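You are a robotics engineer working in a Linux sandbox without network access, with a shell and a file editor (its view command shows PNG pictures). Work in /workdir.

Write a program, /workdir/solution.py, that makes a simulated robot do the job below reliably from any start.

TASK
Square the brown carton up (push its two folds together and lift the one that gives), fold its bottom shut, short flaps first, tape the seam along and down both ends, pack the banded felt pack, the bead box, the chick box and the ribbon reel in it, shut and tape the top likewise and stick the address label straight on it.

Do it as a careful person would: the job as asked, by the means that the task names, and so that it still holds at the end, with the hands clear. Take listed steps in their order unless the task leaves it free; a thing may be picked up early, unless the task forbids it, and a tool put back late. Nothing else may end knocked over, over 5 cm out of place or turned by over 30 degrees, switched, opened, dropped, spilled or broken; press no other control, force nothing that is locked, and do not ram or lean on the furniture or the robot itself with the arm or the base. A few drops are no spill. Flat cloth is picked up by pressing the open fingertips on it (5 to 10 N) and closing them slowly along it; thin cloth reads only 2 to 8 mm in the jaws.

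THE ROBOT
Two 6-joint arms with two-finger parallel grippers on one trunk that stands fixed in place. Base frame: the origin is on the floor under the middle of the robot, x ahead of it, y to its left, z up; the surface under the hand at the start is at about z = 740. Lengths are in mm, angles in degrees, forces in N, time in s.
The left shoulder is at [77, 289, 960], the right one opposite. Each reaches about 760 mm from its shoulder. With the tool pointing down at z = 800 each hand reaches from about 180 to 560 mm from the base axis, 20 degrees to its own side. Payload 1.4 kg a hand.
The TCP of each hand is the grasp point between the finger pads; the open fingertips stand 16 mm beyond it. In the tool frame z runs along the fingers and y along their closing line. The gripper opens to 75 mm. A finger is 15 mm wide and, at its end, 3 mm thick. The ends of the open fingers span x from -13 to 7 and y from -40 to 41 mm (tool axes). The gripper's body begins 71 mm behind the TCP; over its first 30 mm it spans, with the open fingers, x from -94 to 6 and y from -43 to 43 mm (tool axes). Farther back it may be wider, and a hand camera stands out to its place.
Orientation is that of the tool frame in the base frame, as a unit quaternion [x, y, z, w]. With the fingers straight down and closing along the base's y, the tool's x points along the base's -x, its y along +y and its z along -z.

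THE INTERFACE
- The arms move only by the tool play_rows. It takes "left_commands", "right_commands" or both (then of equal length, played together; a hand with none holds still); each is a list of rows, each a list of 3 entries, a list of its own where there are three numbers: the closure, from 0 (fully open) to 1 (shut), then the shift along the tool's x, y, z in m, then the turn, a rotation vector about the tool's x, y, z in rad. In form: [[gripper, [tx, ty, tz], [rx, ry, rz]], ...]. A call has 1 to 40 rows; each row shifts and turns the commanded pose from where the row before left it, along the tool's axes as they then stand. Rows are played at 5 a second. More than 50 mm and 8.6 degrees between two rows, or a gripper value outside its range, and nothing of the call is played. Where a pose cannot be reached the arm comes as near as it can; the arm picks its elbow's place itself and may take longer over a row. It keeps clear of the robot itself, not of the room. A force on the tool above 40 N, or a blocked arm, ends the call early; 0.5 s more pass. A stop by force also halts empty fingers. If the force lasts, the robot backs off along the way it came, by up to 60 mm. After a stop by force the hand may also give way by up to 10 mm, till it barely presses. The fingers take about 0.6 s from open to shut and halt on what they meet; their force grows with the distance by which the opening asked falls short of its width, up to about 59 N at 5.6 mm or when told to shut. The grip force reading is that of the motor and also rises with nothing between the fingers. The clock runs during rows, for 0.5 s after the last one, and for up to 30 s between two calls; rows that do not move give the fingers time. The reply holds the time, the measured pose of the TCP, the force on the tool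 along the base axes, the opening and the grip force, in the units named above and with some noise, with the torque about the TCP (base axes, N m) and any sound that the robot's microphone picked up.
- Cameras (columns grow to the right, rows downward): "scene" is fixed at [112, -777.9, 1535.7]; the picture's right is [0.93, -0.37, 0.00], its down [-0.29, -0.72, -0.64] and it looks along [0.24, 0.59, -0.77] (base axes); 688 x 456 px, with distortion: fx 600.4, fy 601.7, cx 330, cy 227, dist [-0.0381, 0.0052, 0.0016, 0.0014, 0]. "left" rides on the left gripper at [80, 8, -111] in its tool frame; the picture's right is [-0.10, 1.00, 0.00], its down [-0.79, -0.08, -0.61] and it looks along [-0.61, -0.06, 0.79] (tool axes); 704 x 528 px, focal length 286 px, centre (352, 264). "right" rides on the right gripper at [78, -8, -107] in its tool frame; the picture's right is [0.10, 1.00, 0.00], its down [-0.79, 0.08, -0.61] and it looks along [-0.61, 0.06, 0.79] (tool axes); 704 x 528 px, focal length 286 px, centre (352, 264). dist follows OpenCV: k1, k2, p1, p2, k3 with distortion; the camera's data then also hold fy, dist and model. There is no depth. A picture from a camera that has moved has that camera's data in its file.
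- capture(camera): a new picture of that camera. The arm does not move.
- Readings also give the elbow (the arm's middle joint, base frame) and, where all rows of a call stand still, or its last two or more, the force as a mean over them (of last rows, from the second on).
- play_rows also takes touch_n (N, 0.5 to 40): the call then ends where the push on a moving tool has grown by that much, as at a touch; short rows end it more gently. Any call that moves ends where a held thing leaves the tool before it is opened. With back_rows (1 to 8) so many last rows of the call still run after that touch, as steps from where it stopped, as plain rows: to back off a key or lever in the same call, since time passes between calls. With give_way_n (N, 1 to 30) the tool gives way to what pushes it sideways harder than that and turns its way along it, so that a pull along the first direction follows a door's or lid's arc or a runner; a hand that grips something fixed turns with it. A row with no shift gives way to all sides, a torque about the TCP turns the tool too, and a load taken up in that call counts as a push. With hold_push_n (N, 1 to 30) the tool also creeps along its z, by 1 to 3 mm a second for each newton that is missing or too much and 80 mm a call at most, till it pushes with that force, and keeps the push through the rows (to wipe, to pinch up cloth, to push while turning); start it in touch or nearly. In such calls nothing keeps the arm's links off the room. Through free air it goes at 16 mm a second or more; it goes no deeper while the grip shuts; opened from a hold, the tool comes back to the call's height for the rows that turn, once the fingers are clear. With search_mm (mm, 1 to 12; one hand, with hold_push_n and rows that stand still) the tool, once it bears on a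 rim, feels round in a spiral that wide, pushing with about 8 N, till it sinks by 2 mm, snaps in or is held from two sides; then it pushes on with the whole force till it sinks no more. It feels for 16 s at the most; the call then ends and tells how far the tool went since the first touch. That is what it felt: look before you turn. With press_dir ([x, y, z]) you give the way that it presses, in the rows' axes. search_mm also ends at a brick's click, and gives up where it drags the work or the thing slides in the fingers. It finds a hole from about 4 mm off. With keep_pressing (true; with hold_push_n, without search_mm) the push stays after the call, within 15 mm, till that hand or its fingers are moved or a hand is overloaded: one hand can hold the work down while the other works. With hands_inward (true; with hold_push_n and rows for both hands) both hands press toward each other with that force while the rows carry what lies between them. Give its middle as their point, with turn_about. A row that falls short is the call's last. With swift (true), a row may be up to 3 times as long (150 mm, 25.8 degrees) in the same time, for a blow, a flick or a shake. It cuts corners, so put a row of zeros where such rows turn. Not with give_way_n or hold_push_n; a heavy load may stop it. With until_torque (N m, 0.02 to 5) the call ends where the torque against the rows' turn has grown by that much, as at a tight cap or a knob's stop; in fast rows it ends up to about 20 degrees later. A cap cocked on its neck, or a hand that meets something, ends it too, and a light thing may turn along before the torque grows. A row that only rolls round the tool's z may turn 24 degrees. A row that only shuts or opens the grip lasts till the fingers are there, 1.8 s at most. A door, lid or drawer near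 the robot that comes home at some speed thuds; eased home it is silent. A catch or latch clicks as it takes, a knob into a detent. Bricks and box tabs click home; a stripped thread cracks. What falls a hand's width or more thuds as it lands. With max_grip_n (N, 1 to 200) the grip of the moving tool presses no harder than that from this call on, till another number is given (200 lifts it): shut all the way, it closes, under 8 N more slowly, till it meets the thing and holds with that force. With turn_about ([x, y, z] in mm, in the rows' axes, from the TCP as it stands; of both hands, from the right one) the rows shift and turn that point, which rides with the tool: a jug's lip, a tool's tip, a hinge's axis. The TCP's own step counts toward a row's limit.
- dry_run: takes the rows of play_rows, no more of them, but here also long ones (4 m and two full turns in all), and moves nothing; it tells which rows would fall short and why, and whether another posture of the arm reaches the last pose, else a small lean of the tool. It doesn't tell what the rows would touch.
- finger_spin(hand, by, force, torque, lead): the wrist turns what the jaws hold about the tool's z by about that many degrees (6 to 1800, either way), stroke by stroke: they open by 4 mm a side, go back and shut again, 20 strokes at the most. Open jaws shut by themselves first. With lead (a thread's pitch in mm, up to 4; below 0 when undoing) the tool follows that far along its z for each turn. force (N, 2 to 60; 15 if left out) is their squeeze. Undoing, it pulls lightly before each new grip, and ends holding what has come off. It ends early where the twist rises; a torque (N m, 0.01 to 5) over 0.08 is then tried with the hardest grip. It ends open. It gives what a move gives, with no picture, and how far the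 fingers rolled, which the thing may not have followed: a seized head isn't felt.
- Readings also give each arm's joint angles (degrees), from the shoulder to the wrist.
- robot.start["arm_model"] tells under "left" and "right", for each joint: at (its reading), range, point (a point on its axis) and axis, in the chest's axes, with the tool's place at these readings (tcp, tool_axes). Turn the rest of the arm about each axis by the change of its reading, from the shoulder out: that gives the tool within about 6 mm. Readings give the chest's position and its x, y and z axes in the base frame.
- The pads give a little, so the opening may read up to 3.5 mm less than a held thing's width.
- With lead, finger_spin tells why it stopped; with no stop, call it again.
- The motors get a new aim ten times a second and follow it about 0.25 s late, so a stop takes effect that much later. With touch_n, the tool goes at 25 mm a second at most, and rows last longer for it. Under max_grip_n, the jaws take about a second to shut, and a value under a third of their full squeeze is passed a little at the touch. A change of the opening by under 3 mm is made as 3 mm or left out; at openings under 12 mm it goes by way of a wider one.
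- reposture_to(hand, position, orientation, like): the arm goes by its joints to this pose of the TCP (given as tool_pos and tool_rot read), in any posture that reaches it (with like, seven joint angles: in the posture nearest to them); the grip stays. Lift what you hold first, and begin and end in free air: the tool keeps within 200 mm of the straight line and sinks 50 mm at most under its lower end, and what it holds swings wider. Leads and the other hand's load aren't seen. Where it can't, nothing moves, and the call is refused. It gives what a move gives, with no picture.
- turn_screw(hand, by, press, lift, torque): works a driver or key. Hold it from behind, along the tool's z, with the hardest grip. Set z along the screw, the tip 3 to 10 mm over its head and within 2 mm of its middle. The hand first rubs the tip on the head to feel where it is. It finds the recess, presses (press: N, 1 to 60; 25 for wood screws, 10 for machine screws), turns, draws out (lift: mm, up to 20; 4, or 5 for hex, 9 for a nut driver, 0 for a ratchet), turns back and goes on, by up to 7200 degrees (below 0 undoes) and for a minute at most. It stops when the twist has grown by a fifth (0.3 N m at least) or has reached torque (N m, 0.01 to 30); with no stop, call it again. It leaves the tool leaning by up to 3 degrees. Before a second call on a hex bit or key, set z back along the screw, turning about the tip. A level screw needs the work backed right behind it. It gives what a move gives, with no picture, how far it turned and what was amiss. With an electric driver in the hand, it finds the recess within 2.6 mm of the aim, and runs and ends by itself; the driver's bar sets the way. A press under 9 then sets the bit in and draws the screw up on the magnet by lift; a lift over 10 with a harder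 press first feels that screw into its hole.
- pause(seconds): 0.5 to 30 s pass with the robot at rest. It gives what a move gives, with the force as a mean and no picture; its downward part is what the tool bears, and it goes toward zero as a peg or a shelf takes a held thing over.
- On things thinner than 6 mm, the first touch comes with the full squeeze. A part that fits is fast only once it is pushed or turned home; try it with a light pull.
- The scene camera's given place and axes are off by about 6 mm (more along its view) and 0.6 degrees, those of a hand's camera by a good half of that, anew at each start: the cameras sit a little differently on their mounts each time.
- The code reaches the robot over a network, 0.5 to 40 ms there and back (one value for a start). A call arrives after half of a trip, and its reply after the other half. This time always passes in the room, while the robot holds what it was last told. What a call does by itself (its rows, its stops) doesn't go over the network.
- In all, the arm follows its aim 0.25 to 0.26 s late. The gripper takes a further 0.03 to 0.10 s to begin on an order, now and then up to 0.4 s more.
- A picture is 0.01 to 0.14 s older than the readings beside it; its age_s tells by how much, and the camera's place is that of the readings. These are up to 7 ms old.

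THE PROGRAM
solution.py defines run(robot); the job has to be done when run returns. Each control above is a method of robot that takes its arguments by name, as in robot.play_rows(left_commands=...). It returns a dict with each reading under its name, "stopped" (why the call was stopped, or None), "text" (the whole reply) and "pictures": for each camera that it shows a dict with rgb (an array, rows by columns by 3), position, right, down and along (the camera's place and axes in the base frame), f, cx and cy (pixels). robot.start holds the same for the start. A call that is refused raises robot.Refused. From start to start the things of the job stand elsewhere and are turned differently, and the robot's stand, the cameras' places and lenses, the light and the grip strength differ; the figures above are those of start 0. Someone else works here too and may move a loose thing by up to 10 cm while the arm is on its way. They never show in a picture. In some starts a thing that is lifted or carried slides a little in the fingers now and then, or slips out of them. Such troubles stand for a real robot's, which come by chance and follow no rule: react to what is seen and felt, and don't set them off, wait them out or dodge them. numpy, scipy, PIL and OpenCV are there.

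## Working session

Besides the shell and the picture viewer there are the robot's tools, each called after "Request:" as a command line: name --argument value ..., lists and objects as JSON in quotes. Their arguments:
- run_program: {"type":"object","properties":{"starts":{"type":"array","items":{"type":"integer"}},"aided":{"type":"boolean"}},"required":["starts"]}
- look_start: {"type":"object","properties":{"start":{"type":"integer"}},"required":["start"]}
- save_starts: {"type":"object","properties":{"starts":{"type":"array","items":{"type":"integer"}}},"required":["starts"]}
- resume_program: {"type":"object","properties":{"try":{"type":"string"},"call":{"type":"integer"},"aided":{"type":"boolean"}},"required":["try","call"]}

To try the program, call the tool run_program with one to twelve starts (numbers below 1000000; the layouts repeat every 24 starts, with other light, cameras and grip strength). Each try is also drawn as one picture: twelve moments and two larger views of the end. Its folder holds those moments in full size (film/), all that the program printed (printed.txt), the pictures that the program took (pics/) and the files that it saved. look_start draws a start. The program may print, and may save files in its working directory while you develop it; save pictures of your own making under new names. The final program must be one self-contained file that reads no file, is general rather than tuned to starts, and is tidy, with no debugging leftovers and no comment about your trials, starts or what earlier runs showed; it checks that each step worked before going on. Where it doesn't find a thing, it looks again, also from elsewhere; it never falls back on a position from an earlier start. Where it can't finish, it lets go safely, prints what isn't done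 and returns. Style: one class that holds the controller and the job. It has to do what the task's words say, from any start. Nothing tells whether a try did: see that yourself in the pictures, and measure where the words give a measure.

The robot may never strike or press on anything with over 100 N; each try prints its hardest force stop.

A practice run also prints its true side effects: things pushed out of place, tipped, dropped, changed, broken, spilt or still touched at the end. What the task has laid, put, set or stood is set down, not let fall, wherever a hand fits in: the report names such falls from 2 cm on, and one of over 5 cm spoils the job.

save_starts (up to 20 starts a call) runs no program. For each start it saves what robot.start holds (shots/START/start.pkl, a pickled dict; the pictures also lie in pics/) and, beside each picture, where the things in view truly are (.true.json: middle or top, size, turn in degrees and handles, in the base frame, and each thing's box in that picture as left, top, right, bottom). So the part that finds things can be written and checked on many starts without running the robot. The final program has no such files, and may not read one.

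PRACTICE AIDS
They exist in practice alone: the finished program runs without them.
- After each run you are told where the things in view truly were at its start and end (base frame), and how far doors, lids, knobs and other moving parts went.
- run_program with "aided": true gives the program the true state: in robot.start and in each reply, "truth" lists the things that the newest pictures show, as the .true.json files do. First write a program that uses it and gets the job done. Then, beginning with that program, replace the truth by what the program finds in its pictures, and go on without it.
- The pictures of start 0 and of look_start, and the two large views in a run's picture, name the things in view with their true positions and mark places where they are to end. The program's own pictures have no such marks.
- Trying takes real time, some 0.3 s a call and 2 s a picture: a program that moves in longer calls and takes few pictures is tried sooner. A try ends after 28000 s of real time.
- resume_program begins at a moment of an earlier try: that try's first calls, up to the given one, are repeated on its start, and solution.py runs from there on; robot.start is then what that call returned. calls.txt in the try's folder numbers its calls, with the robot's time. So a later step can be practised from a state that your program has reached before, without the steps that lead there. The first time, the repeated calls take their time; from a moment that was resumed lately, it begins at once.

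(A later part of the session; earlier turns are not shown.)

```bash
cd /workdir && cat src/30_control.py
```

```text
class Packer:
    """The controller of both arms, and the job."""

    def __init__(self, robot):
        self.robot = robot
        self.reading = robot.start
        self.random = np.random.default_rng(0)
        self.calibration = {hand: np.zeros(15) for hand in SIDE}
        self.error = dict(self.calibration)
        self.white, self.own, self.places = {}, dict.fromkeys(SIDE, False), {}
        self.box = self.bends = self.corner = self.work = self.gun_home = self.gun_in_hand = self.gun_sight = self.way_back = None
        self.last_seen, self.lost, self.attempt, self.cramped = (None, None), [], 0, False
        self.aim = {hand: self.angles(hand) for hand in SIDE}
        self.sag = {hand: np.zeros(6) for hand in SIDE}
        self.opening = {hand: STROKE for hand in SIDE}
        self.held = dict.fromkeys(SIDE)
        self.load = dict.fromkeys(SIDE, NO_LOAD)
        self.blocks = {"table": (vec(500, 0, TABLE - 100), np.eye(3), vec(900, 1200, 100)),
                       "beam": BEAM, "mast": (vec(-20, 0, 1200), np.eye(3), vec(45, 45, 340))}

    # ------------------------------------------------------------------ kinematics

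    def angles(self, hand):
        """The arm's joint angles as they read now."""
        axes = Rotation.from_quat(self.reading[hand + "_tool_rot"]).as_matrix()
        fine = inverse(hand, np.array(self.reading[hand + "_tool_pos"], float), axes)
        coarse = np.delete(np.array(self.reading[hand + "_joint angles"], float), 2)
        return fine if np.abs(fine - coarse).max() < 1 else coarse

    def pose(self, hand, q=None, point=(0, 0, 0)):
        """Where a point of the tool truly is, and the tool's axes, at these joint readings or now."""
        q = self.angles(hand) if q is None else q
        position, axes = forward(hand, q + offsets(q, self.error[hand]))[:2]
        return position + self.error[hand][6:9] + apply(axes, point), axes

    def solve(self, hand, place, axes, point=(0, 0, 0)):
        """Joint readings that bring a point of the tool to a place."""
        position = place - apply(axes, point) - self.error[hand][6:9]
        q = inverse(hand, position, np.broadcast_to(axes, position.shape + (3,)))
        return q - offsets(q - self.error[hand][:6], self.error[hand])

    def jacobian(self, hand, q, point):
        """The point's motion (m) for a radian of each joint, one joint a row."""
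        position, axes, (shoulder, elbow, wrist, neck), link = forward(hand, q + offsets(q, self.error[hand]))
        place, side, across = position + apply(axes, point), SIDE[hand], link[..., 1]
        joints = ((-side * Z, vec(60, 300 * side, 0)), (across, shoulder), (across, elbow), (across, wrist),
                  (-side * link[..., 0], neck), (-side * axes[..., 2], neck))
        return np.stack([np.cross(axis, place - origin) for axis, origin in joints], -2) / 1000

    def loaded(self, hand, q, force, point):
        """The aim at which the soft arm stands at q while the point pushes with the force."""
        return q + np.degrees(apply(self.jacobian(hand, q, point), force) / STIFFNESS)

    def push(self, hand, point):
        """The force with which a point of the tool pushes, from how far the joints have given way."""
        q = self.angles(hand)
        weight = 1 / vec(6, 6, 6, 1, 1, 1)
        torque = STIFFNESS * np.radians(self.aim[hand] - self.sag[hand] - q)
        return np.linalg.lstsq(weight[:, None] * self.jacobian(hand, q, point), weight * torque, rcond=None)[0]

    # ------------------------------------------------------------------ planning

    def balls(self, hand, q, opening=None):
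        """Centres and radii of the balls that fill the hand, its load and the arm."""
        position, axes, (shoulder, elbow, wrist, neck), link = forward(hand, q + offsets(q, self.error[hand]))
        local = np.vstack([hand_balls(self.opening[hand] if opening is None else opening), self.load[hand]])
        arm = [neck + link @ vec(-63, 0, 0), neck + link @ vec(-55, 0, -45), wrist]
        arm += [wrist + (elbow - wrist) * share for share in (0.2, 0.4, 0.6, 0.8, 1)]
        arm += [elbow + (shoulder - elbow) * share for share in (0.25, 0.5)]
        centres = np.concatenate([position[..., None, :] + local[:, :3] @ np.swapaxes(axes, -1, -2),
                                  np.stack(arm, -2)], -2)
        return centres + self.error[hand][6:9], np.r_[local[:, 3], 36, 32, 42, [38] * 5, 40, 40]

    def clearance(self, hand, q, blocks, opening=None, touching=False):
        """The least gap to the blocks and to the robot; if the fingertips touch, the load may, and less counts as much near them.

        The robot keeps its hands off its beam as if they were open.
        """
        centres, radii = self.balls(hand, q, opening)
        gaps = block_gaps(centres, blocks) - radii
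        if touching:
            behind = 16 - hand_balls(0)[:, 2]
            fingers = gaps[..., :len(behind)]
            fingers[...] = np.where(behind < 5, 25, fingers * np.maximum(50 / behind, 1))
            gaps[..., len(behind):-10] = 25
        elbow, middle = centres[..., -3:-2, :], centres[..., -1:, :]
        upper_arm = elbow + (middle - elbow) * vec(0.8, 1.2, 1.6, 2, 2)[:, None] - times((0, 0, 0, 0, 55), Z)
        tips = self.pose(hand, q[..., None, :], OPEN_TIPS)[0]
        other_shoulder = vec(60, -300 * SIDE[hand], 0) + times((905, 960, 1015), Z)
        return np.min([gaps.min(-1), block_gaps(tips, [BEAM]).min(-1) - 5,
                       ball_gaps((centres[..., :-8, :], radii[:-8]), (upper_arm, np.full(5, 55))),
                       ball_gaps((centres, radii), (other_shoulder, np.full(3, 85)))], 0)

    def arms_gap(self, hand, q, other_q, opening=None, other_opening=None):
        return ball_gaps(self.balls(hand, q, opening), self.balls(OTHER[hand], other_q, other_opening))

    def surroundings(self, *without):
        return [block for name, block in self.blocks.items() if not name.startswith(without)]

    def within_reach(self, *without):
        """The surroundings for a hand that has to go as far out as it can; what stands at the back leans away from it."""
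        centre, axes, half = self.blocks["back"]
        return self.surroundings("back", *without) + [(centre + 70 * X, axes, half)]

    def forget(self, *names):
        self.blocks = {name: block for name, block in self.blocks.items() if not name.startswith(names)}

    def plan(self, hand, knots, point, opening, beside=None, rigid=False, touching=False):
        """The best way through knots, each of which offers many poses for a point of the tool.

        A knot is a dict of place, axes, blocks and, if need be, force and dislike. A rigid way takes the same one
        of the poses at every knot. The other arm stands at beside, or goes through it knot by knot.
        """
        found = []
        for knot in knots:
            q = self.solve(hand, knot["place"], knot["axes"], point).reshape(-1, 6)
            room = np.minimum(margin(q), margin(self.loaded(hand, q, knot.get("force", 0 * Z), point)))
            found.append((q, np.where(room > 1.5, np.maximum(14 - room, 0) ** 2 / 25 + knot.get("dislike", 0), np.inf)))
        able = np.isfinite(sum(cost for _, cost in found)) if rigid else True
        total, trail = None, []
        for number, (knot, (q, cost)) in enumerate(zip(knots, found)):
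            index = np.flatnonzero(able & np.isfinite(cost))
            gap = self.clearance(hand, q[index], knot["blocks"], opening, touching)
            index, cost = index[gap > 0], (cost[index] + np.maximum(22 - gap, 0) ** 3 / 700)[gap > 0]
            if beside is not None:
                other = beside["q"][number] if isinstance(beside, dict) else beside
                gap = self.arms_gap(hand, q[index], other, opening, beside["opening"] if isinstance(beside, dict) else None)
                index, cost = index[gap > ARMS_APART], (cost + np.maximum(55 - gap, 0) ** 2 / 150)[gap > ARMS_APART]
            if not len(index):
                return None
            before = np.zeros(len(index), int)
            if total is not None:
                last, last_q = trail[-1][:2]
                a, b = q[index], last_q
                step = ((a * a).sum(1)[:, None] + (b * b).sum(1) - 2 * a @ b.T) / 300
                step = np.where(index[:, None] == last, step, np.inf if rigid else step + step ** 2 / 8 + 0.3) + total
                before, cost = step.argmin(1), cost + step.min(1)
            total = cost
            trail.append((index, q[index], before))
            if rigid:
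                able = np.isin(np.arange(len(q)), index)
        choice, indices, way = total.argmin(), [], []
        for index, q, before in trail[::-1]:
            indices, way, choice = [index[choice]] + indices, [q[choice]] + way, before[choice]
        force = np.array([knot.get("force", 0 * Z) for knot in knots])
        return dict(q=np.array(way), aims=self.loaded(hand, np.array(way), force, point), index=indices[0],
                    cost=total.min(), opening=opening)

    def plan_one(self, hand, what, knots, point, opening, **manner):
        way = self.plan(hand, knots, point, opening, self.angles(OTHER[hand]), **manner)
        if way is None:
            raise NoWay(f"the {hand} hand finds no way to {what}")
        return way

    def plan_both(self, what, tasks):
        """Ways for both hands that keep clear of each other; a task holds the arguments of plan."""
        pairs = []
        for hand in SIDE:
            first = self.plan(hand, **tasks[hand])
            second = first and self.plan(OTHER[hand], beside=first, **tasks[OTHER[hand]])
            if second:
                pairs.append({hand: first, OTHER[hand]: second})
        if not pairs:
            raise NoWay(f"the hands find no way to {what}")
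        return min(pairs, key=lambda pair: sum(way["cost"] for way in pair.values()))

    def route(self, hand, goal, other_q, blocks, opening):
        """Knots of a way through free air from where the arm is to the goal, or None."""

        def gaps(q):
            return np.minimum(self.clearance(hand, q, blocks, opening), self.arms_gap(hand, q, other_q, opening) - ARMS_APART + 15)

        def way_out(q):
            position, axes = self.pose(hand, q)
            ends = self.solve(hand, position + 55 * np.vstack([-axes[:, 2], Z, unit(self.random.normal(size=(60, 3)))]), axes)
            room = np.minimum(gaps(q + (ends - q) * vec(0.15, 0.3, 0.5, 1)[:, None, None]), 40).sum(0)
            return ends[np.argmax(np.where(margin(ends) > min(3, margin(q)), room, -np.inf))] if gaps(q) < 28 else q

        def rate(vias):
            knots = np.concatenate([np.broadcast_to(first, (len(vias), 1, 6)), vias, np.broadcast_to(last, (len(vias), 1, 6))], 1)
            legs = np.diff(knots, axis=1)
            gap = gaps(knots[:, :-1, None] + legs[:, :, None] * np.linspace(0, 1, 10, endpoint=False)[:, None])
            length = np.linalg.norm(legs * vec(2, 2, 1.5, 1, 1, 0.7), axis=-1)
            crowding = (np.maximum(35 - gap, 0) ** 2).mean(2) * (length + 3) / 150
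            return (length + crowding).sum(1) + 30 * np.maximum(least + 8 - gap.min((1, 2)), 0)

        start = self.angles(hand)
        if gaps(blend([start, goal], np.linspace(0, 1, 60))).min() > min(28, gaps(np.array([start, goal])).min() - 1):
            return np.array([goal])
        first, last = way_out(start), way_out(goal)
        least = min(10, gaps(np.array([first, last])).min() - 8)
        for attempt in range(6):
            vias = blend([first, last], vec(0.25, 0.5, 0.75))
            for spread in (22 + 8 * attempt, 20, 14, 14, 9, 9, 6, 6, 4):
                noise = self.random.normal(size=(32, 3, 6)) * 0.6 + self.random.normal(size=(32, 1, 6)) * 0.8
                noise *= self.random.random((32, 3, 1)) * (self.random.random((32, 1, 6)) < 0.7)
                trials = np.clip(np.vstack([[vias], vias + spread * noise]), LOWEST + 5, HIGHEST - 5)
                vias = trials[rate(trials).argmin()]
            knots = np.vstack([first, vias, last])
            if gaps(blend(knots, np.linspace(0, 4, 150))).min() > least:
                return np.vstack([knots, goal])
        return None

    # ------------------------------------------------------------------ moving

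    def call(self, name, **arguments):
        reply = getattr(self.robot, name)(**arguments)
        self.reading = {**self.reading, "heard": None, **reply}
        return reply

    def play(self, ways, openings=None, mm=10.0, deg=3.0, **manner):
        """Take the arms' aims through knots, knot by knot together; tells whether they got through."""
        for hand in ways:
            self.opening[hand] = (openings or {}).get(hand, self.opening[hand])
        knots = {hand: np.vstack([self.aim[hand], way]) for hand, way in ways.items()}
        count = max(len(way) for way in knots.values()) - 1
        fine = np.linspace(0, count, 24 * count + 1)
        effort = np.full(len(fine) - 1, 1e-4)
        for hand, way in knots.items():
            q = blend(way, fine * (len(way) - 1) / count)
            position, axes = forward(hand, q)[:2]
            effort = np.max([effort, np.linalg.norm(np.diff(position, axis=0), axis=1) / mm,
                             angle_between(axes[1:], axes[:-1]) / deg, np.abs(np.diff(q, axis=0)).max(1) / 10], 0)
        effort = np.r_[0, np.cumsum(effort)]
        steps = np.interp(np.linspace(0, effort[-1], int(np.ceil(effort[-1])) + 1), effort, fine)
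        first = 0
        while first < len(steps) - 1:
            commands, ends = {}, {}
            for hand, way in knots.items():
                q = np.vstack([self.aim[hand], blend(way, steps[first + 1:first + 41] * (len(way) - 1) / count)])
                commands[hand + "_commands"], ends[hand] = self.rows(hand, q), q[-1]
            reading = self.call("play_rows", **commands, **manner)
            if not reading["stopped"] and not any("out of reach" in key for key in reading):
                self.aim.update(ends)
                first += 40
                continue
            self.aim = {hand: self.angles(hand) for hand in SIDE}
            self.set_commands()
            slip = re.search(r"row (\d+) \((\w+) hand\): the held thing left", reading["stopped"] or "")
            if not slip or self.held.get(slip.group(2)):
                if slip:
                    name = self.lose(slip.group(2))
                    self.lost += [name] * (name in self.places)
                    raise Trouble(f"the {name} has slipped out of the fingers")
                return False
            first += int(slip.group(1)) - 1
        return True

    def rest(self, hand, q):
        """The aims at which an arm stands at these joint angles without pushing."""
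        if self.held[hand] and self.held[hand][0] == "gun":
            point, held = self.gun_in_hand
            return within_ranges(self.loaded(hand, q, GUN_WEIGHT * Z, point + held @ GUN_MASS))
        return within_ranges(q + self.sag[hand])

    def set_commands(self):
        """Rows count from the commanded pose, which isn't known after a stop: command both arms to stay where they are."""
        for hand in SIDE:
            aim = self.rest(hand, self.angles(hand))
            position, axes = forward(hand, aim)[:2]
            with suppress(self.robot.Refused):
                reading = self.call("reposture_to", hand=hand, position=position.tolist(), like=np.insert(aim, 2, 0).tolist(),
                                    orientation=Rotation.from_matrix(axes).as_quat().tolist())
                self.aim[hand] = self.angles(hand) if reading["stopped"] else aim

    def rows(self, hand, q):
        """Rows of play_rows that lead through these joint angles."""
        position, axes = forward(hand, q)[:2]
        back = np.swapaxes(axes[:-1], 1, 2)
        shifts = apply(back, np.diff(position, axis=0)) / 1000
        turns = Rotation.from_matrix(back @ axes[1:]).as_rotvec()
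        closure = float(1 - self.opening[hand] / STROKE)
        return [[closure, s.tolist(), t.tolist()] for s, t in zip(shifts, turns)]

    def hold(self, hand, name, grip=None, load=NO_LOAD):
        """Note what a hand has taken; the grip is the thing's pose in the tool's frame, the load its balls."""
        self.held[hand], self.load[hand] = (name, grip), load
        self.forget(name)

    def lose(self, hand):
        """Note that a hand is empty again and tell what it held, which counts as being where it was till it has been seen."""
        name, _ = self.held[hand] or (None, None)
        self.held[hand], self.load[hand] = None, NO_LOAD
        if name in self.places:
            self.note(name, self.places[name])
        return name

    def let_go(self, hand, opening):
        self.lose(hand)
        self.jaws(hand, opening, max_grip_n=200)

    def jaws(self, hand, opening, **manner):
        """Open or shut the jaws and tell how wide they stand."""
        self.opening[hand] = opening
        row = [float(1 - opening / STROKE), [0, 0, 0], [0, 0, 0]]
        return self.call("play_rows", **{hand + "_commands": [row] * 2}, **manner)[hand + "_grip_width"]

    def travel(self, goals, openings=None, blocks=None, mm=40.0, deg=7.5):
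        """Take one arm or both through free air to new joint angles."""
        blocks = blocks or self.surroundings()
        openings = {hand: (openings or {}).get(hand, self.opening[hand]) for hand in goals}
        widest = {hand: max(openings[hand], self.opening[hand]) for hand in goals}
        for order in (list(goals), list(goals)[::-1])[:len(goals)]:
            places, ways = {hand: self.angles(hand) for hand in SIDE}, {}
            for hand in order:
                ways[hand] = self.route(hand, goals[hand], places[OTHER[hand]], blocks, widest[hand])
                places[hand] = goals[hand]
            if all(way is not None for way in ways.values()):
                break
        else:
            raise NoWay("there is no free way for the arms")
        moves = [{hand: way} for hand, way in ways.items()]
        if len(ways) == 2:
            both = [blend(np.vstack([self.aim[hand], ways[hand]]), np.linspace(0, len(ways[hand]), 40)) for hand in SIDE]
            if self.arms_gap("left", *both, widest["left"], widest["right"]).min() > ARMS_APART:
                moves = [ways]
        for move in moves:
            if not self.play(move, openings, mm, deg):
                raise Trouble("an arm was stopped on its way")

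    def lift_off(self, hand, shift):
        position, axes = self.pose(hand)
        self.play({hand: self.solve(hand, position + np.array([10 * Z, shift]), axes) + self.sag[hand]}, mm=15)

    def draw_back(self, hand):
        """Ease an arm and take it out of what it was at: back along its fingers, then up."""
        position, axes = self.pose(hand)
        way = self.solve(hand, position + np.vstack([0 * Z, 25 * (Z - axes[:, 2]) + times(range(0, 200, 25), Z)]), axes)
        clear = self.clearance(hand, way, self.surroundings()) > 25
        last = np.argmax(np.r_[clear[:-1] | (margin(way[1:]) < 2), True])
        self.play({hand: self.rest(hand, way[:last + 1])}, mm=15)

    def park(self, *hands):
        goals = {hand: PARKED for hand in hands if np.abs(self.aim[hand] - PARKED).max() > 2}
        if goals:
            self.travel(goals)

    def arrive(self, ways, blocks=None):
        """Travel to the first knots of planned ways and learn how far the arms sag there."""
        self.travel({hand: way["q"][0] + self.sag[hand] for hand, way in ways.items()},
                    {hand: way["opening"] for hand, way in ways.items()}, blocks)
        for hand in ways:
            self.sag[hand] += 0.7 * (self.aim[hand] - self.angles(hand) - self.sag[hand])

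    def best_hand(self, planner):
        """The cheaper of the two hands' ways."""
        ways = {hand: planner(hand) for hand in SIDE}
        hand = min(SIDE, key=lambda hand: ways[hand]["cost"] if ways[hand] else np.inf)
        return {hand: ways[hand]}

    def begin(self, name, planner):
        ways = planner()
        if not all(ways.values()):
            raise NoWay(f"the hands find no way to the {name}")
        self.park(*[hand for hand in SIDE if hand not in ways and not self.held[hand]])
        self.arrive(ways)
        return ways

    def approach(self, name, planner):
        """Go to the start of ways to a thing and look at it from there; tells the ways for where it is then."""
        ways = self.begin(name, planner)
        for _ in range(4):
            before = self.corners(name)
            if not self.glance(name, ways):
                if "carton" in name:
                    raise Trouble("the carton isn't where it was")
                self.locate(name)
            elif name == "carton":
                return ways
            ways = self.begin(name, planner)
            if np.linalg.norm(self.corners(name) - before, axis=1).max() < 15:
                return ways
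        raise Trouble(f"the {name} doesn't stay put")

    def settle(self, hand, q, mm=12.0, deg=4.0):
        """Go to joint angles and make up once for how far the arm falls short of them."""
        for _ in range(2):
            self.play({hand: [q + self.sag[hand]]}, mm=mm, deg=deg)
            self.sag[hand] = self.sag[hand] + 0.8 * (q - self.angles(hand))

    def follow(self, ways, knots, mm=8.0, deg=3.0, trim=None, opening=None):
        """Go through some knots of planned ways, with their forces."""
        aims = {hand: within_ranges(way["aims"][list(knots)] + self.sag[hand] + (trim or {}).get(hand, 0)) for hand, way in ways.items()}
        if not self.play(aims, None if opening is None else dict.fromkeys(ways, opening), mm, deg):
            raise Trouble("an arm was stopped at its work")

    def track(self, ways, knots, trim=None, gain=0.8, most=14.0, within=np.inf, **manner):
        """Follow planned ways knot by knot, making up for forces that differ from the planned ones.

        A knot is tried up to three times, till the fingertips have come within some distance of it.
        """
        trim = trim or {hand: np.zeros(6) for hand in ways}
        for number in knots:
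            for _ in range(3):
                self.follow(ways, [number], trim=trim, **manner)
                for hand, way in ways.items():
                    if np.linalg.norm(self.push(hand, TIP)) < most:
                        trim[hand] = trim[hand] + gain * (way["q"][number] - self.angles(hand))
                if all(np.linalg.norm(self.pose(hand, point=TIP)[0] - self.pose(hand, way["q"][number], TIP)[0]) < within
                       for hand, way in ways.items()):
                    break
        return trim
```

```bash
cd /workdir && cat src/35_look.py src/38_room.py
```

```text
    # ------------------------------------------------------------------ seeing

    def view(self, hand):
        """A new picture; the table in the camera's first one sets what counts as white."""
        picture = self.call("capture", camera=hand)["pictures"][hand]
        if hand not in self.white:
            view = View(hand, self.angles(hand), picture, 1)
            colours = view.sample(view.rgb, view.pixels(MAP[60:130, 60:250], self.error[hand])).reshape(-1, 3)
            colours = colours[np.ptp(colours, axis=1) < 0.22 * colours.max(1)]
            self.white[hand] = np.median(colours[colours.sum(1) > 0.7 * np.percentile(colours.sum(1), 80)], 0)
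        return View(hand, self.angles(hand), picture, self.white[hand], self.own[hand])

    def from_above(self, views, masks, height):
        """A map of the share of the views in whose masks each spot at a height above the table lies."""
        votes, seen, points = 0, 0.02, MAP + height * Z
        for view, mask in zip(views, masks):
            pixels = view.pixels(points, self.error[view.hand])
            sight = view.camera(self.error[view.hand])[0] - points
            weight = unit(sight)[..., 2] ** 4 * np.nan_to_num(view.sample(mask | (1 - view.hidden()), pixels))
            votes, seen = votes + weight * np.nan_to_num(view.sample(mask, pixels)), seen + weight
        return np.float32(votes / seen)

    def search(self, views, name):
        """Places and turns at which a thing's colour shows from above, the best first."""
        model, scores = rigid_model(name, (0, 0, 0)), []
        top = max(centre[2] + np.abs(axes[2]) @ half for centre, axes, half in model["shape"](model["guess"]))
        share = self.from_above(views, [view.patches(model["colour"]) for view in views], top - TABLE - 3)
        if self.corner is not None:
            share[(MAP[..., 0] < max(self.corner[0], BEAM[0][0] + BEAM[2][0])) | (MAP[..., 1] > self.corner[1])] = 0
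        grid = np.stack(np.meshgrid(*[np.arange(-80, 81) * MAP_STEP] * 2, 0, indexing="ij"), -1)[:, :, 0]
        for deg in TURNS[name]:
            gaps = block_gaps(grid, [footprint(block) for block in model["shape"]((0, 0, deg))])
            inside, ring = gaps < 2, (gaps > 8) & (gaps < 30)
            scores.append(cv2.filter2D(share, -1, inside / inside.sum() - 0.7 * ring / ring.sum(), borderType=cv2.BORDER_CONSTANT))
        scores = np.array(scores)
        for _ in range(3):
            way, *cell = np.unravel_index(scores.argmax(), scores.shape)
            yield vec(*MAP[tuple(cell)][:2], TURNS[name][way])
            scores[:, np.linalg.norm(MAP - MAP[tuple(cell)], axis=-1) < 70] = -1

    def fit(self, views, models, slack, gates=GATES, hints=()):
        """Fit things to the outlines in some views, and with them the errors of the arms that took the views.

        A model holds a colour, a function that gives blocks, a guess of its arguments and how far they may be off.
        Gates tell, in falling order, by how many pixels an outline may miss. A hint gives residuals of an arm's errors.
        Tells for each thing its arguments and how many points of outline agree with it.
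        """
        hands = {view.hand for view in views}
        state = {**{name: model["guess"] for name, model in models.items()}, **{hand: self.error[hand] for hand in hands}}
        guess, spread = {**state, **self.calibration}, {**{name: model["spread"] for name, model in models.items()}, **dict.fromkeys(hands, slack)}
        edges = {name: [view.outline(model["colour"]) for view in views] for name, model in models.items()}
        owner = {name: np.repeat(np.arange(len(views)), [edge.shape[1] for edge in edges[name]]) for name in models}
        edges = {name: np.concatenate(edges[name], 1) for name in models}

        def misses(state, chosen, side=0):
            origins, axes = (np.array(part) for part in zip(*[view.camera(state[view.hand]) for view in views]))
            return [views[0].focal * ray_gaps(origins[owner[name][some]], apply(axes[owner[name][some]], edges[name][side, some]),
                                              models[name]["shape"](state[name])) for name, some in chosen.items()]

        def residuals(state):
            return np.concatenate([weights * np.concatenate(misses(state, chosen))] + [hint(state) for hint in hints]
                                  + [(state[key] - guess[key]) / spread[key] for key in state])

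        every = {name: np.arange(len(owner[name])) for name in models}
        for gate in gates:
            chosen, weights = {}, []
            for name, miss, outer in zip(models, misses(state, every), misses(state, every, 1)):
                some = np.flatnonzero((np.abs(miss) < 2.5 * gate) & (outer - miss > 0.5))
                chosen[name] = some = some[::1 + len(some) // 500]
                trust = 1 / (1 + (miss[some] / gate) ** 2) ** 2
                total = np.bincount(owner[name][some], trust, len(views))[owner[name][some]]
                weights.append(np.sqrt(trust * np.minimum(8 / total, 0.5)) / max(0.7, gate / 6))
            weights, free = np.concatenate(weights), [(key, step) for key in state for step in np.diag(spread[key]) if step.max() > 0.02]
            now = residuals(state)
            slopes = np.array([residuals({**state, key: state[key] + step / 100}) - now for key, step in free]).T * 100
            for (key, step), amount in zip(free, np.linalg.lstsq(slopes, -now, rcond=None)[0]):
                state[key] = state[key] + amount * step
        self.error = {**self.error, **{hand: state[hand] for hand in hands}}
        return {name: (state[name], np.sum((np.abs(miss) < 1.5) & (outer - miss > 0.5)))
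                for name, miss, outer in zip(models, misses(state, every), misses(state, every, 1))}

    def match(self, views, colour, blocks):
        """How well blocks agree with the views, up to 1: their colour fills them and ends at their outline."""
        pixels = np.stack(np.meshgrid(np.arange(3, 704, 5), np.arange(3, 528, 5)), -1).reshape(-1, 2)
        counts = np.zeros((2, 2))
        for view in views:
            origin, axes = view.camera(self.error[view.hand])
            gaps = view.focal * ray_gaps(origin[None], view.rays(pixels) @ axes.T, blocks)
            filled, plain, hidden = (image[pixels[:, 1], pixels[:, 0]] for image in (view.patches(colour), view.mask(colour), view.hidden()))
            shown = (hidden == 0) | (plain == 1)
            for row, (zone, right) in enumerate((((-12 < gaps) & (gaps < -2), filled), ((2 < gaps) & (gaps < 12), 1 - plain))):
                counts[row] += right[zone & shown].sum(), (zone & shown).sum()
        return (counts[:, 0] / (counts[:, 1] + 3)).sum() - 1

    def best_fit(self, views, model, shifts, slack=0 * SLACK):
        """Fit a thing from several guesses; tells how well the best fit matches, and its arguments."""
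        fits = []
        for shift in shifts:
            guess = model["guess"] + np.pad(shift, (0, len(model["guess"]) - 3))
            self.error = {**self.error, **{view.hand: self.calibration[view.hand] for view in views}}
            arguments, count = self.fit(views, {"thing": {**model, "guess": guess}}, slack + 0.001)["thing"]
            fits.append((count, arguments, self.error))
        _, arguments, self.error = max(fits, key=lambda fit: fit[0])
        return self.match(views, model["colour"], model["shape"](arguments)), arguments

    def find(self, views, name):
        """Search the whole table for a thing; tells how well it matches, and its place."""
        turns = (0, 45, 90, 135) if name.endswith("box") else (0, -30, 30) if name == "feeder" else (0,)
        fits = []
        for place in self.search(views, name):
            fits.append(self.best_fit(views, rigid_model(name, place), [deg * Z for deg in turns]))
            if fits[-1][0] > FAIR_MATCH:
                break
        score, place = max(fits, key=lambda fit: fit[0])
        if name == "feeder":  # it is nearly square, and its label comes out toward the robot
            return self.best_fit(views, rigid_model(name, vec(*place[:2], (place[2] + 135) % 90 - 135)), [0 * Z])
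        return score, place

    def right_way_round(self, views, place):
        """The flat carton's outline is the same after half a turn, but the slots between its flaps lie off its middle."""
        other = vec(*place[:2] + 2 * HALF_WIDTH * heading(place[2])[:2], place[2] + 180)
        across, along = combinations((-100, -85, -70, 70, 85, 100), range(34, 47, 2))
        slots = np.column_stack([along, across, 10 + 0 * along]).reshape(6, -1, 3)

        def darkness(place):
            origin, axes = on_table(place)
            values = np.vstack([view.sample(view.value, view.pixels(origin + slots @ axes.T, self.error[view.hand])) for view in views])
            return np.nanmedian(values.min(1) / values.max(1))

        return min((place, other), key=darkness)

    def note(self, name, place):
        self.places[name] = place
        self.blocks.update(bulk(name, place))

    def expect(self, box, upper, lower, skew=0.0):
        """Note the opened carton's pose, the angles of its flaps and its skew."""
        self.box, self.bends = box, np.r_[skew, upper, lower]
        self.forget("carton")
        self.blocks.update({f"carton {number}": block for number, block in enumerate(placed(panels(skew, upper, lower), *box))})

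    def model(self, name):
        return carton_model(self.box, self.bends) if name == "carton" else rigid_model(name, self.places[name])

    def adopt(self, name, arguments):
        if name == "carton":
            centre, axes = self.box
            self.expect((vec(*arguments[:2], centre[2]), turn(Z, arguments[2]) @ axes), arguments[4:8], arguments[8:], arguments[3])
        else:
            self.note(name, arguments)
        if "carton" in name:
            self.last_seen = self.box, self.bends

    def recall(self, box, bends):
        """Take the carton to be as it was at some time, flat or opened, and tell by which name it goes then."""
        if box:
            self.expect(box, bends[1:5], bends[5:], bends[0])
            return "carton"
        self.box = self.bends = None
        self.forget("carton")
        self.note("flat carton", self.places["flat carton"])
        return "flat carton"

    def corners(self, name):
        """Points that move with a thing."""
        model = self.model(name)
        return np.array([centre for centre, _, _ in model["shape"](model["guess"])[:4]])

    def overview(self, target, hands=SIDE, slant=1.0):
        """Views of a spot from afar, one from each hand that is free and can get there."""
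        sight, tasks = ATTITUDES @ SIGHT, {}
        for hand in hands:
            if not self.held[hand]:
                wish = unit(slant * (0.5 * X - 0.8 * SIDE[hand] * Y) - 1.4 * Z)
                place = target - 340 * sight
                dislike = 40 * (1 - sight @ wish) + ((self.solve(hand, place, ATTITUDES, CAMERA) - PARKED) ** 2).sum(1) / 2500
                task = dict(knots=[dict(place=place, axes=ATTITUDES, dislike=dislike, blocks=self.surroundings())],
                            point=CAMERA, opening=STROKE)
                way = self.plan(hand, **task)
                tasks.update({hand: task} if way and way["cost"] < 16 else {})
        if not tasks:
            raise NoWay("the hands find no way to look")
        ways = self.plan_both("look", tasks) if len(tasks) == 2 else {
            hand: self.plan_one(hand, "look", **task) for hand, task in tasks.items()}
        self.arrive(ways)
        return [self.view(hand) for hand in ways]

    def glance(self, name, hands):
        """Look at a thing from where the hands are; tells whether it shows near its place."""
        views, model = [self.view(hand) for hand in hands], self.model(name)
        score, arguments = self.best_fit(views, {**model, "spread": np.minimum(model["spread"], 3)}, [0 * Z], SLACK)
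        if score < GOOD_MATCH:
            score, arguments = self.best_fit(views, model, [0 * Z], SLACK)
        if name == "carton":
            self.error = dict(self.calibration)
            return score > FAIR_MATCH and np.linalg.norm((arguments - model["guess"])[:3] * vec(1, 1, 1.5)) < 7
        if score > FAIR_MATCH:
            self.note(name, arguments)
        return score > FAIR_MATCH

    def stays(self, name, hand, q):
        """Whether a thing shows between the open jaws as it should at these joint angles, now that they are about to shut."""
        model, error, (planned, tool) = self.model(name), self.error, self.pose(hand, q)
        score, place = self.best_fit([self.view(hand)], {**model, "spread": vec(8, 8, 3)}, [0 * Z], SLACK)
        (origin, axes), (old_origin, old_axes) = on_table(place), on_table(model["guess"])
        miss = tool.T @ (self.pose(hand)[0] - origin - axes @ old_axes.T @ (planned - old_origin))
        self.error = error
        return score > FAIR_MATCH - 0.1 and np.linalg.norm(miss[:2] / vec(14, 9)) < 1

    def find_opened(self, views, model):
        """Search for the opened carton round its place, and where the most of its colour shows."""
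        share = cv2.blur(self.from_above(views, [view.patches("carton") for view in views], HALF_HEIGHT), (41, 41))
        shift = (MAP[np.unravel_index(share.argmax(), share.shape)] - self.box[0]) * (1 - Z)
        return self.best_fit(views, model, SHIFTS + [shift + deg * Z for deg in (0, -30, 30)])

    def spot(self, views, name):
        """Look for a thing in some views, near its place first; tells how well it matches, and its model's arguments."""
        model = self.model(name)
        score, arguments = self.best_fit(views, model, [0 * Z])
        if score < GOOD_MATCH + 0.1 * (name == "carton"):
            other = self.find_opened(views, model) if name == "carton" else self.find(views, name)
            score, arguments = other if other[0] > score + 0.03 else (score, arguments)
        return score, self.right_way_round(views, arguments) if name == "flat carton" and score > GOOD_MATCH else arguments

    def locate(self, name):
        """Look for a thing from afar, at last from all round, and tell the views that show it.

        The carton may be as it is expected to be, or still as it was last seen.
        """
        target, states = self.corners(name).mean(0), [(self.box, self.bends)]
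        if "carton" in name and self.last_seen[1] is not self.bends:
            states.append(self.last_seen)
        for look, leeway in ((partial(self.overview, target), 0), (partial(self.overview, target, slant=0.3), 0), (self.tour, 0.1)):
            with suppress(Trouble):
                views, found = look(), []
                for state in states:
                    if not found or found[0][0] < SURE_MATCH:
                        found.append((*self.spot(views, self.recall(*state) if "carton" in name else name), state))
                score, arguments, state = max(found, key=lambda fit: fit[0])
                good = score > (FAIR_MATCH if name in GOODS else GOOD_MATCH - (leeway if "carton" in name else 0.1))
                if "carton" in name:
                    name = self.recall(*(state if good else states[0]))
                if good:
                    self.adopt(name, arguments)
                    return views
        raise Trouble(f"the {name} can't be found as it should be")

    def on_top(self, views):
        """Maps, one for each view, of how strong the colour of the carton's top is, in steps of 2 mm from its middle."""
        centre, axes = self.box
        grid = np.stack(np.meshgrid(np.arange(-104, 105, 2), np.arange(-74, 75, 2), HALF_HEIGHT + CARD / 2, indexing="ij"), -1)[:, :, 0]
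        return np.array([view.sample(view.saturation, view.pixels(centre + grid @ axes.T, self.error[view.hand])) for view in views])

    def tour(self, scatter=0.0):
        """Views of the whole table from both hands."""
        views = []
        for hand in ("right", "left"):
            self.park(OTHER[hand])
            for q in SURVEY[hand] + scatter * self.random.normal(size=np.shape(SURVEY[hand])):
                if margin(q) > 1 and self.clearance(hand, q, self.surroundings()) > 5:
                    with suppress(Trouble):
                        self.travel({hand: q}, {hand: self.opening[hand] if self.held[hand] else STROKE})
                        views.append(self.view(hand))
        return views

    def survey(self, views):
        """Find all things, and with them the errors of both arms."""
        hints = [fingertip_hint([view for view in views if view.hand == hand]) for hand in SIDE]
        self.own = {hand: silhouette([view for view in views if view.hand == hand]) for hand in SIDE}
        for view in views:
            view.own = self.own[view.hand]
        name = "flat carton"
        place = self.fit(views, {name: rigid_model(name, next(self.search(views, name)))}, UNKNOWN, GATES, hints)[name][0]
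        self.calibration, self.corner = self.error, None
        places = {name: self.right_way_round(views, place), **{name: self.find(views, name)[1] for name in ("gun", *GOODS)}}
        bare = self.from_above(views, [np.uint8((view.saturation < 0.12) & (view.value > 0.55)) for view in views], 0) > 0.6
        covered = block_gaps(MAP, [footprint(block) for name, place in places.items() for block in bulk(name, place).values()]) < 0
        self.corner = table_corner(cv2.morphologyEx(np.uint8(bare | covered), cv2.MORPH_CLOSE, np.ones((15, 15))))
        models = {name: rigid_model(name, place) for name, place in {**places, "feeder": self.find(views, "feeder")[1]}.items()}
        self.calibration = dict.fromkeys(SIDE, np.zeros(15))
        for name, (place, _) in self.fit(views, models, UNKNOWN, GATES[2:], hints).items():
            self.note(name, place)
        self.calibration = self.error
        return {name: self.match(views, model["colour"], model["shape"](self.places[name])) for name, model in models.items()}

    # ------------------------------------------------------------------ making room

    def ashore(self, block):
        """How far a level block stays from the table's near and left edges; beyond them, zero."""
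        return max(((spots(block)[:, :2] - self.corner) * vec(1, -1)).min(), 0)

    def gap(self, names, zones):
        """How far some things stay from some zones."""
        return min(block_gaps(spots(block), zones).min() for name in names for block in bulk(name, self.places[name]).values())

    def work_zones(self, work):
        """Where the opened carton stands while it is shut, is turned over, and stands while it is packed."""
        return [patch((*work, WORK_AZIMUTH), -135, 135, 100), patch((*work, 0), -125, 115, 105), patch(PACKING, -125, 125, 95)]

    def flat_zones(self, goal):
        """Where the flat carton and the fingers go as it is drawn to a place, squared there and taken to be shut."""
        start, squared = self.places["flat carton"], vec(*goal[:2] + SLIDE * heading(goal[2])[:2], goal[2])
        return ([patch(between(start, goal, share), -110, 260, 124) for share in np.linspace(0.1, 1, 6)] + [patch(goal, -145, 290, 25)]
                + [patch(place, -115, 115, 120) for place in np.linspace(squared, (*self.work, WORK_AZIMUTH - 180), 4)[:3]])

    def choose_work(self, best):
        """The place near the best one for both hands at which the carton has the most room while it is shut."""

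        def dislike(work):
            zones = self.work_zones(work)
            return (np.linalg.norm((work - best) / vec(12, 30)) ** 2 + np.maximum(25 - self.gap(["feeder"], zones), 0) / 3
                    + (self.ashore(patch((*work, WORK_AZIMUTH), -100, 100, 65)) == 0) * (450 - work[0]) / 5
                    + sum(self.gap([name], zones) < 0 for name in GOODS if name in self.blocks))

        self.work = min(best + np.column_stack(combinations((-10, 0, 10), range(-45, 31, 15))), key=dislike)

    def awkwardness(self, goal):
        """How ill a place suits the squaring: for the arms' reach, the table's edge and the things that are in the way."""
        steps = [(2, 0, 0, 14, 0), (2, 18, 1, 0, 0), (30, 6, 0, 0, 0), (80, 4, 0, 0, 0), (105, 4, 0, 0, SLIDE)]
        ways, zones = self.squaring(on_table(goal), steps, dict.fromkeys(SIDE, 0)), self.flat_zones(goal)
        fixed = self.surroundings("table", "carton", *GOODS)
        shortfalls = [(16 - margin(way["aims"]).min()) / 5 for way in ways.values()]
        shortfalls += [(20 - self.clearance(hand, way["q"], fixed, way["opening"]).min()) / 8 for hand, way in ways.items()]
        shortfalls += [(15 - self.gap(["feeder", "gun"], zones)) / 6, (15 - self.gap(["feeder"], [patch(goal, SLIDE - 195, 0, 124)])) / 6,
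                       (370 + max(-190 - goal[1], 0) / 2 + 3 * max(goal[2] + 90, 0) - goal[0]) / 15,
                       3 * (self.ashore(patch(goal, -125, 270, 70)) == 0)]
        return (np.maximum(shortfalls, 0) ** 2).sum()

    def squaring_place(self, leeway):
        """The flat carton's own place if that is nearly as good as the best one near it, else the best one."""
        place = self.places["flat carton"]
        best = min(np.column_stack(combinations(range(350, 451, 20), range(-240, -89, 25), (-96, -90))),
                   key=lambda goal: self.awkwardness(goal) + np.linalg.norm(goal - place) / 100 + np.linalg.norm(goal - FLAT_PLACE) / 70
                   + 0.7 * sum(self.gap([name], self.flat_zones(goal)) < 10 for name in GOODS))
        near = np.linalg.norm((place - best) * vec(1, 1, 2)) < 4 * leeway
        return place if near or self.awkwardness(place) < self.awkwardness(best) + leeway else best

    def free_places(self, name, zones, near):
        """Places for a thing that lie clear of the zones and of the other things, the roomiest and nearest first."""
        others = [footprint(block) for block in self.surroundings("table", name)]
        x, y, azimuth = combinations(np.arange(200, 620, 15), np.arange(-680, 380, 15), range(-90, 90, 30))
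        points = np.column_stack([x, y, 0 * x + TABLE])[:, None] + spots((0 * Z, np.eye(3), GOODS[name])) @ np.swapaxes(turn(Z, azimuth), 1, 2)
        room = block_gaps(points, others).min(1)
        free = block_gaps(points, others + zones).min(1) > 20
        dislike = np.maximum(55 - room, 0) / 8 + np.hypot(x - near[0], y - near[1]) / 60
        for index in np.flatnonzero(free)[np.argsort(dislike[free])]:
            place = vec(x[index], y[index], azimuth[index])
            if self.ashore(bulk(name, place)[name]) > 14:
                yield place

    def review(self, zones):
        """Look again for the goods near some zones, in case somebody has moved them."""
        names = [name for name in GOODS if self.gap([name], zones) < 110]
        if names:
            self.park("right")
            views = self.overview(vec(400, 20, TABLE), ["left"])
            for name in names:
                score, place = self.spot(views, name)
                if score > FAIR_MATCH and 15 < np.linalg.norm((place - self.places[name])[:2]) < 130:
                    self.note(name, place)

    def tidy(self, zones):
        """Move the goods out of some zones, till a look shows none in them."""
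        for _ in range(3):
            with suppress(NoWay):
                self.review(zones)
            if self.gap(GOODS, zones) >= 8:
                return
            for name in sorted(GOODS, key=lambda name: self.places[name][1]):
                self.achieve(f"move the {name} out of the way", lambda: self.move_thing(
                    name, chain(self.free_places(name, zones, STORE), self.free_places(name, [], STORE))), lambda: self.gap([name], zones) >= 8)

    def plan_drag(self, poses, arms, push=7, above=50):
        """Ways on which both hands press on a face, far apart, and draw it along; a function gives its middle and axes."""
        steps = [(0, above, 0), (0, 4, 0), *[(share, 0, push) for share in (0, 0.33, 0.67, 1)], (1, 4, 0), (1, above, 0)]
        tools, blocks, choices = ATTITUDES[ATTITUDES[:, 2, 2] < -cos(30)], self.surroundings("carton", "table"), []
        for arm in arms:
            arm = arm * np.sign((poses(0.33)[1] @ arm)[1])
            with suppress(Trouble):
                choices.append(self.plan_both("draw the carton", {hand: dict(point=TIP, opening=0, touching=True, knots=[
                    press_knot(poses(share)[0] + poses(share)[1] @ (height * Z + SIDE[hand] * arm), Z, force, blocks, tools)
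                    for share, height, force in steps]) for hand in SIDE}))
                choices[-1]["left"]["cost"] += (200 - np.linalg.norm(arm)) / 4
        return min(choices, key=lambda ways: sum(way["cost"] for way in ways.values()), default={"left": None})

    def draw_flat(self, goal):
        def place(share):
            start = self.places["flat carton"]
            return between(start, goal, share * 45 / max(abs(goal[2] - start[2]), 45))

        def face(share):
            origin, axes = on_table(place(share))
            return origin + axes @ vec(HALF_WIDTH, 0, 7), axes

        self.follow(self.approach("flat carton", lambda: self.plan_drag(face, DRAG_ARMS)), range(1, 8))
        self.note("flat carton", place(1))
        self.locate("flat carton")

    def make_room(self):
        """Move the goods that are in the way, and draw the flat carton to where the hands can square it."""
        self.choose_work(WORK)
        for leeway in (2.5, 2.5, 3, 4, 6, 8):
            goal = self.squaring_place(leeway)
            self.tidy(self.work_zones(self.work) + self.flat_zones(goal))
            if goal is self.places["flat carton"]:
                return
            self.draw_flat(goal)
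        raise Trouble("the flat carton doesn't come to where it has room")
```

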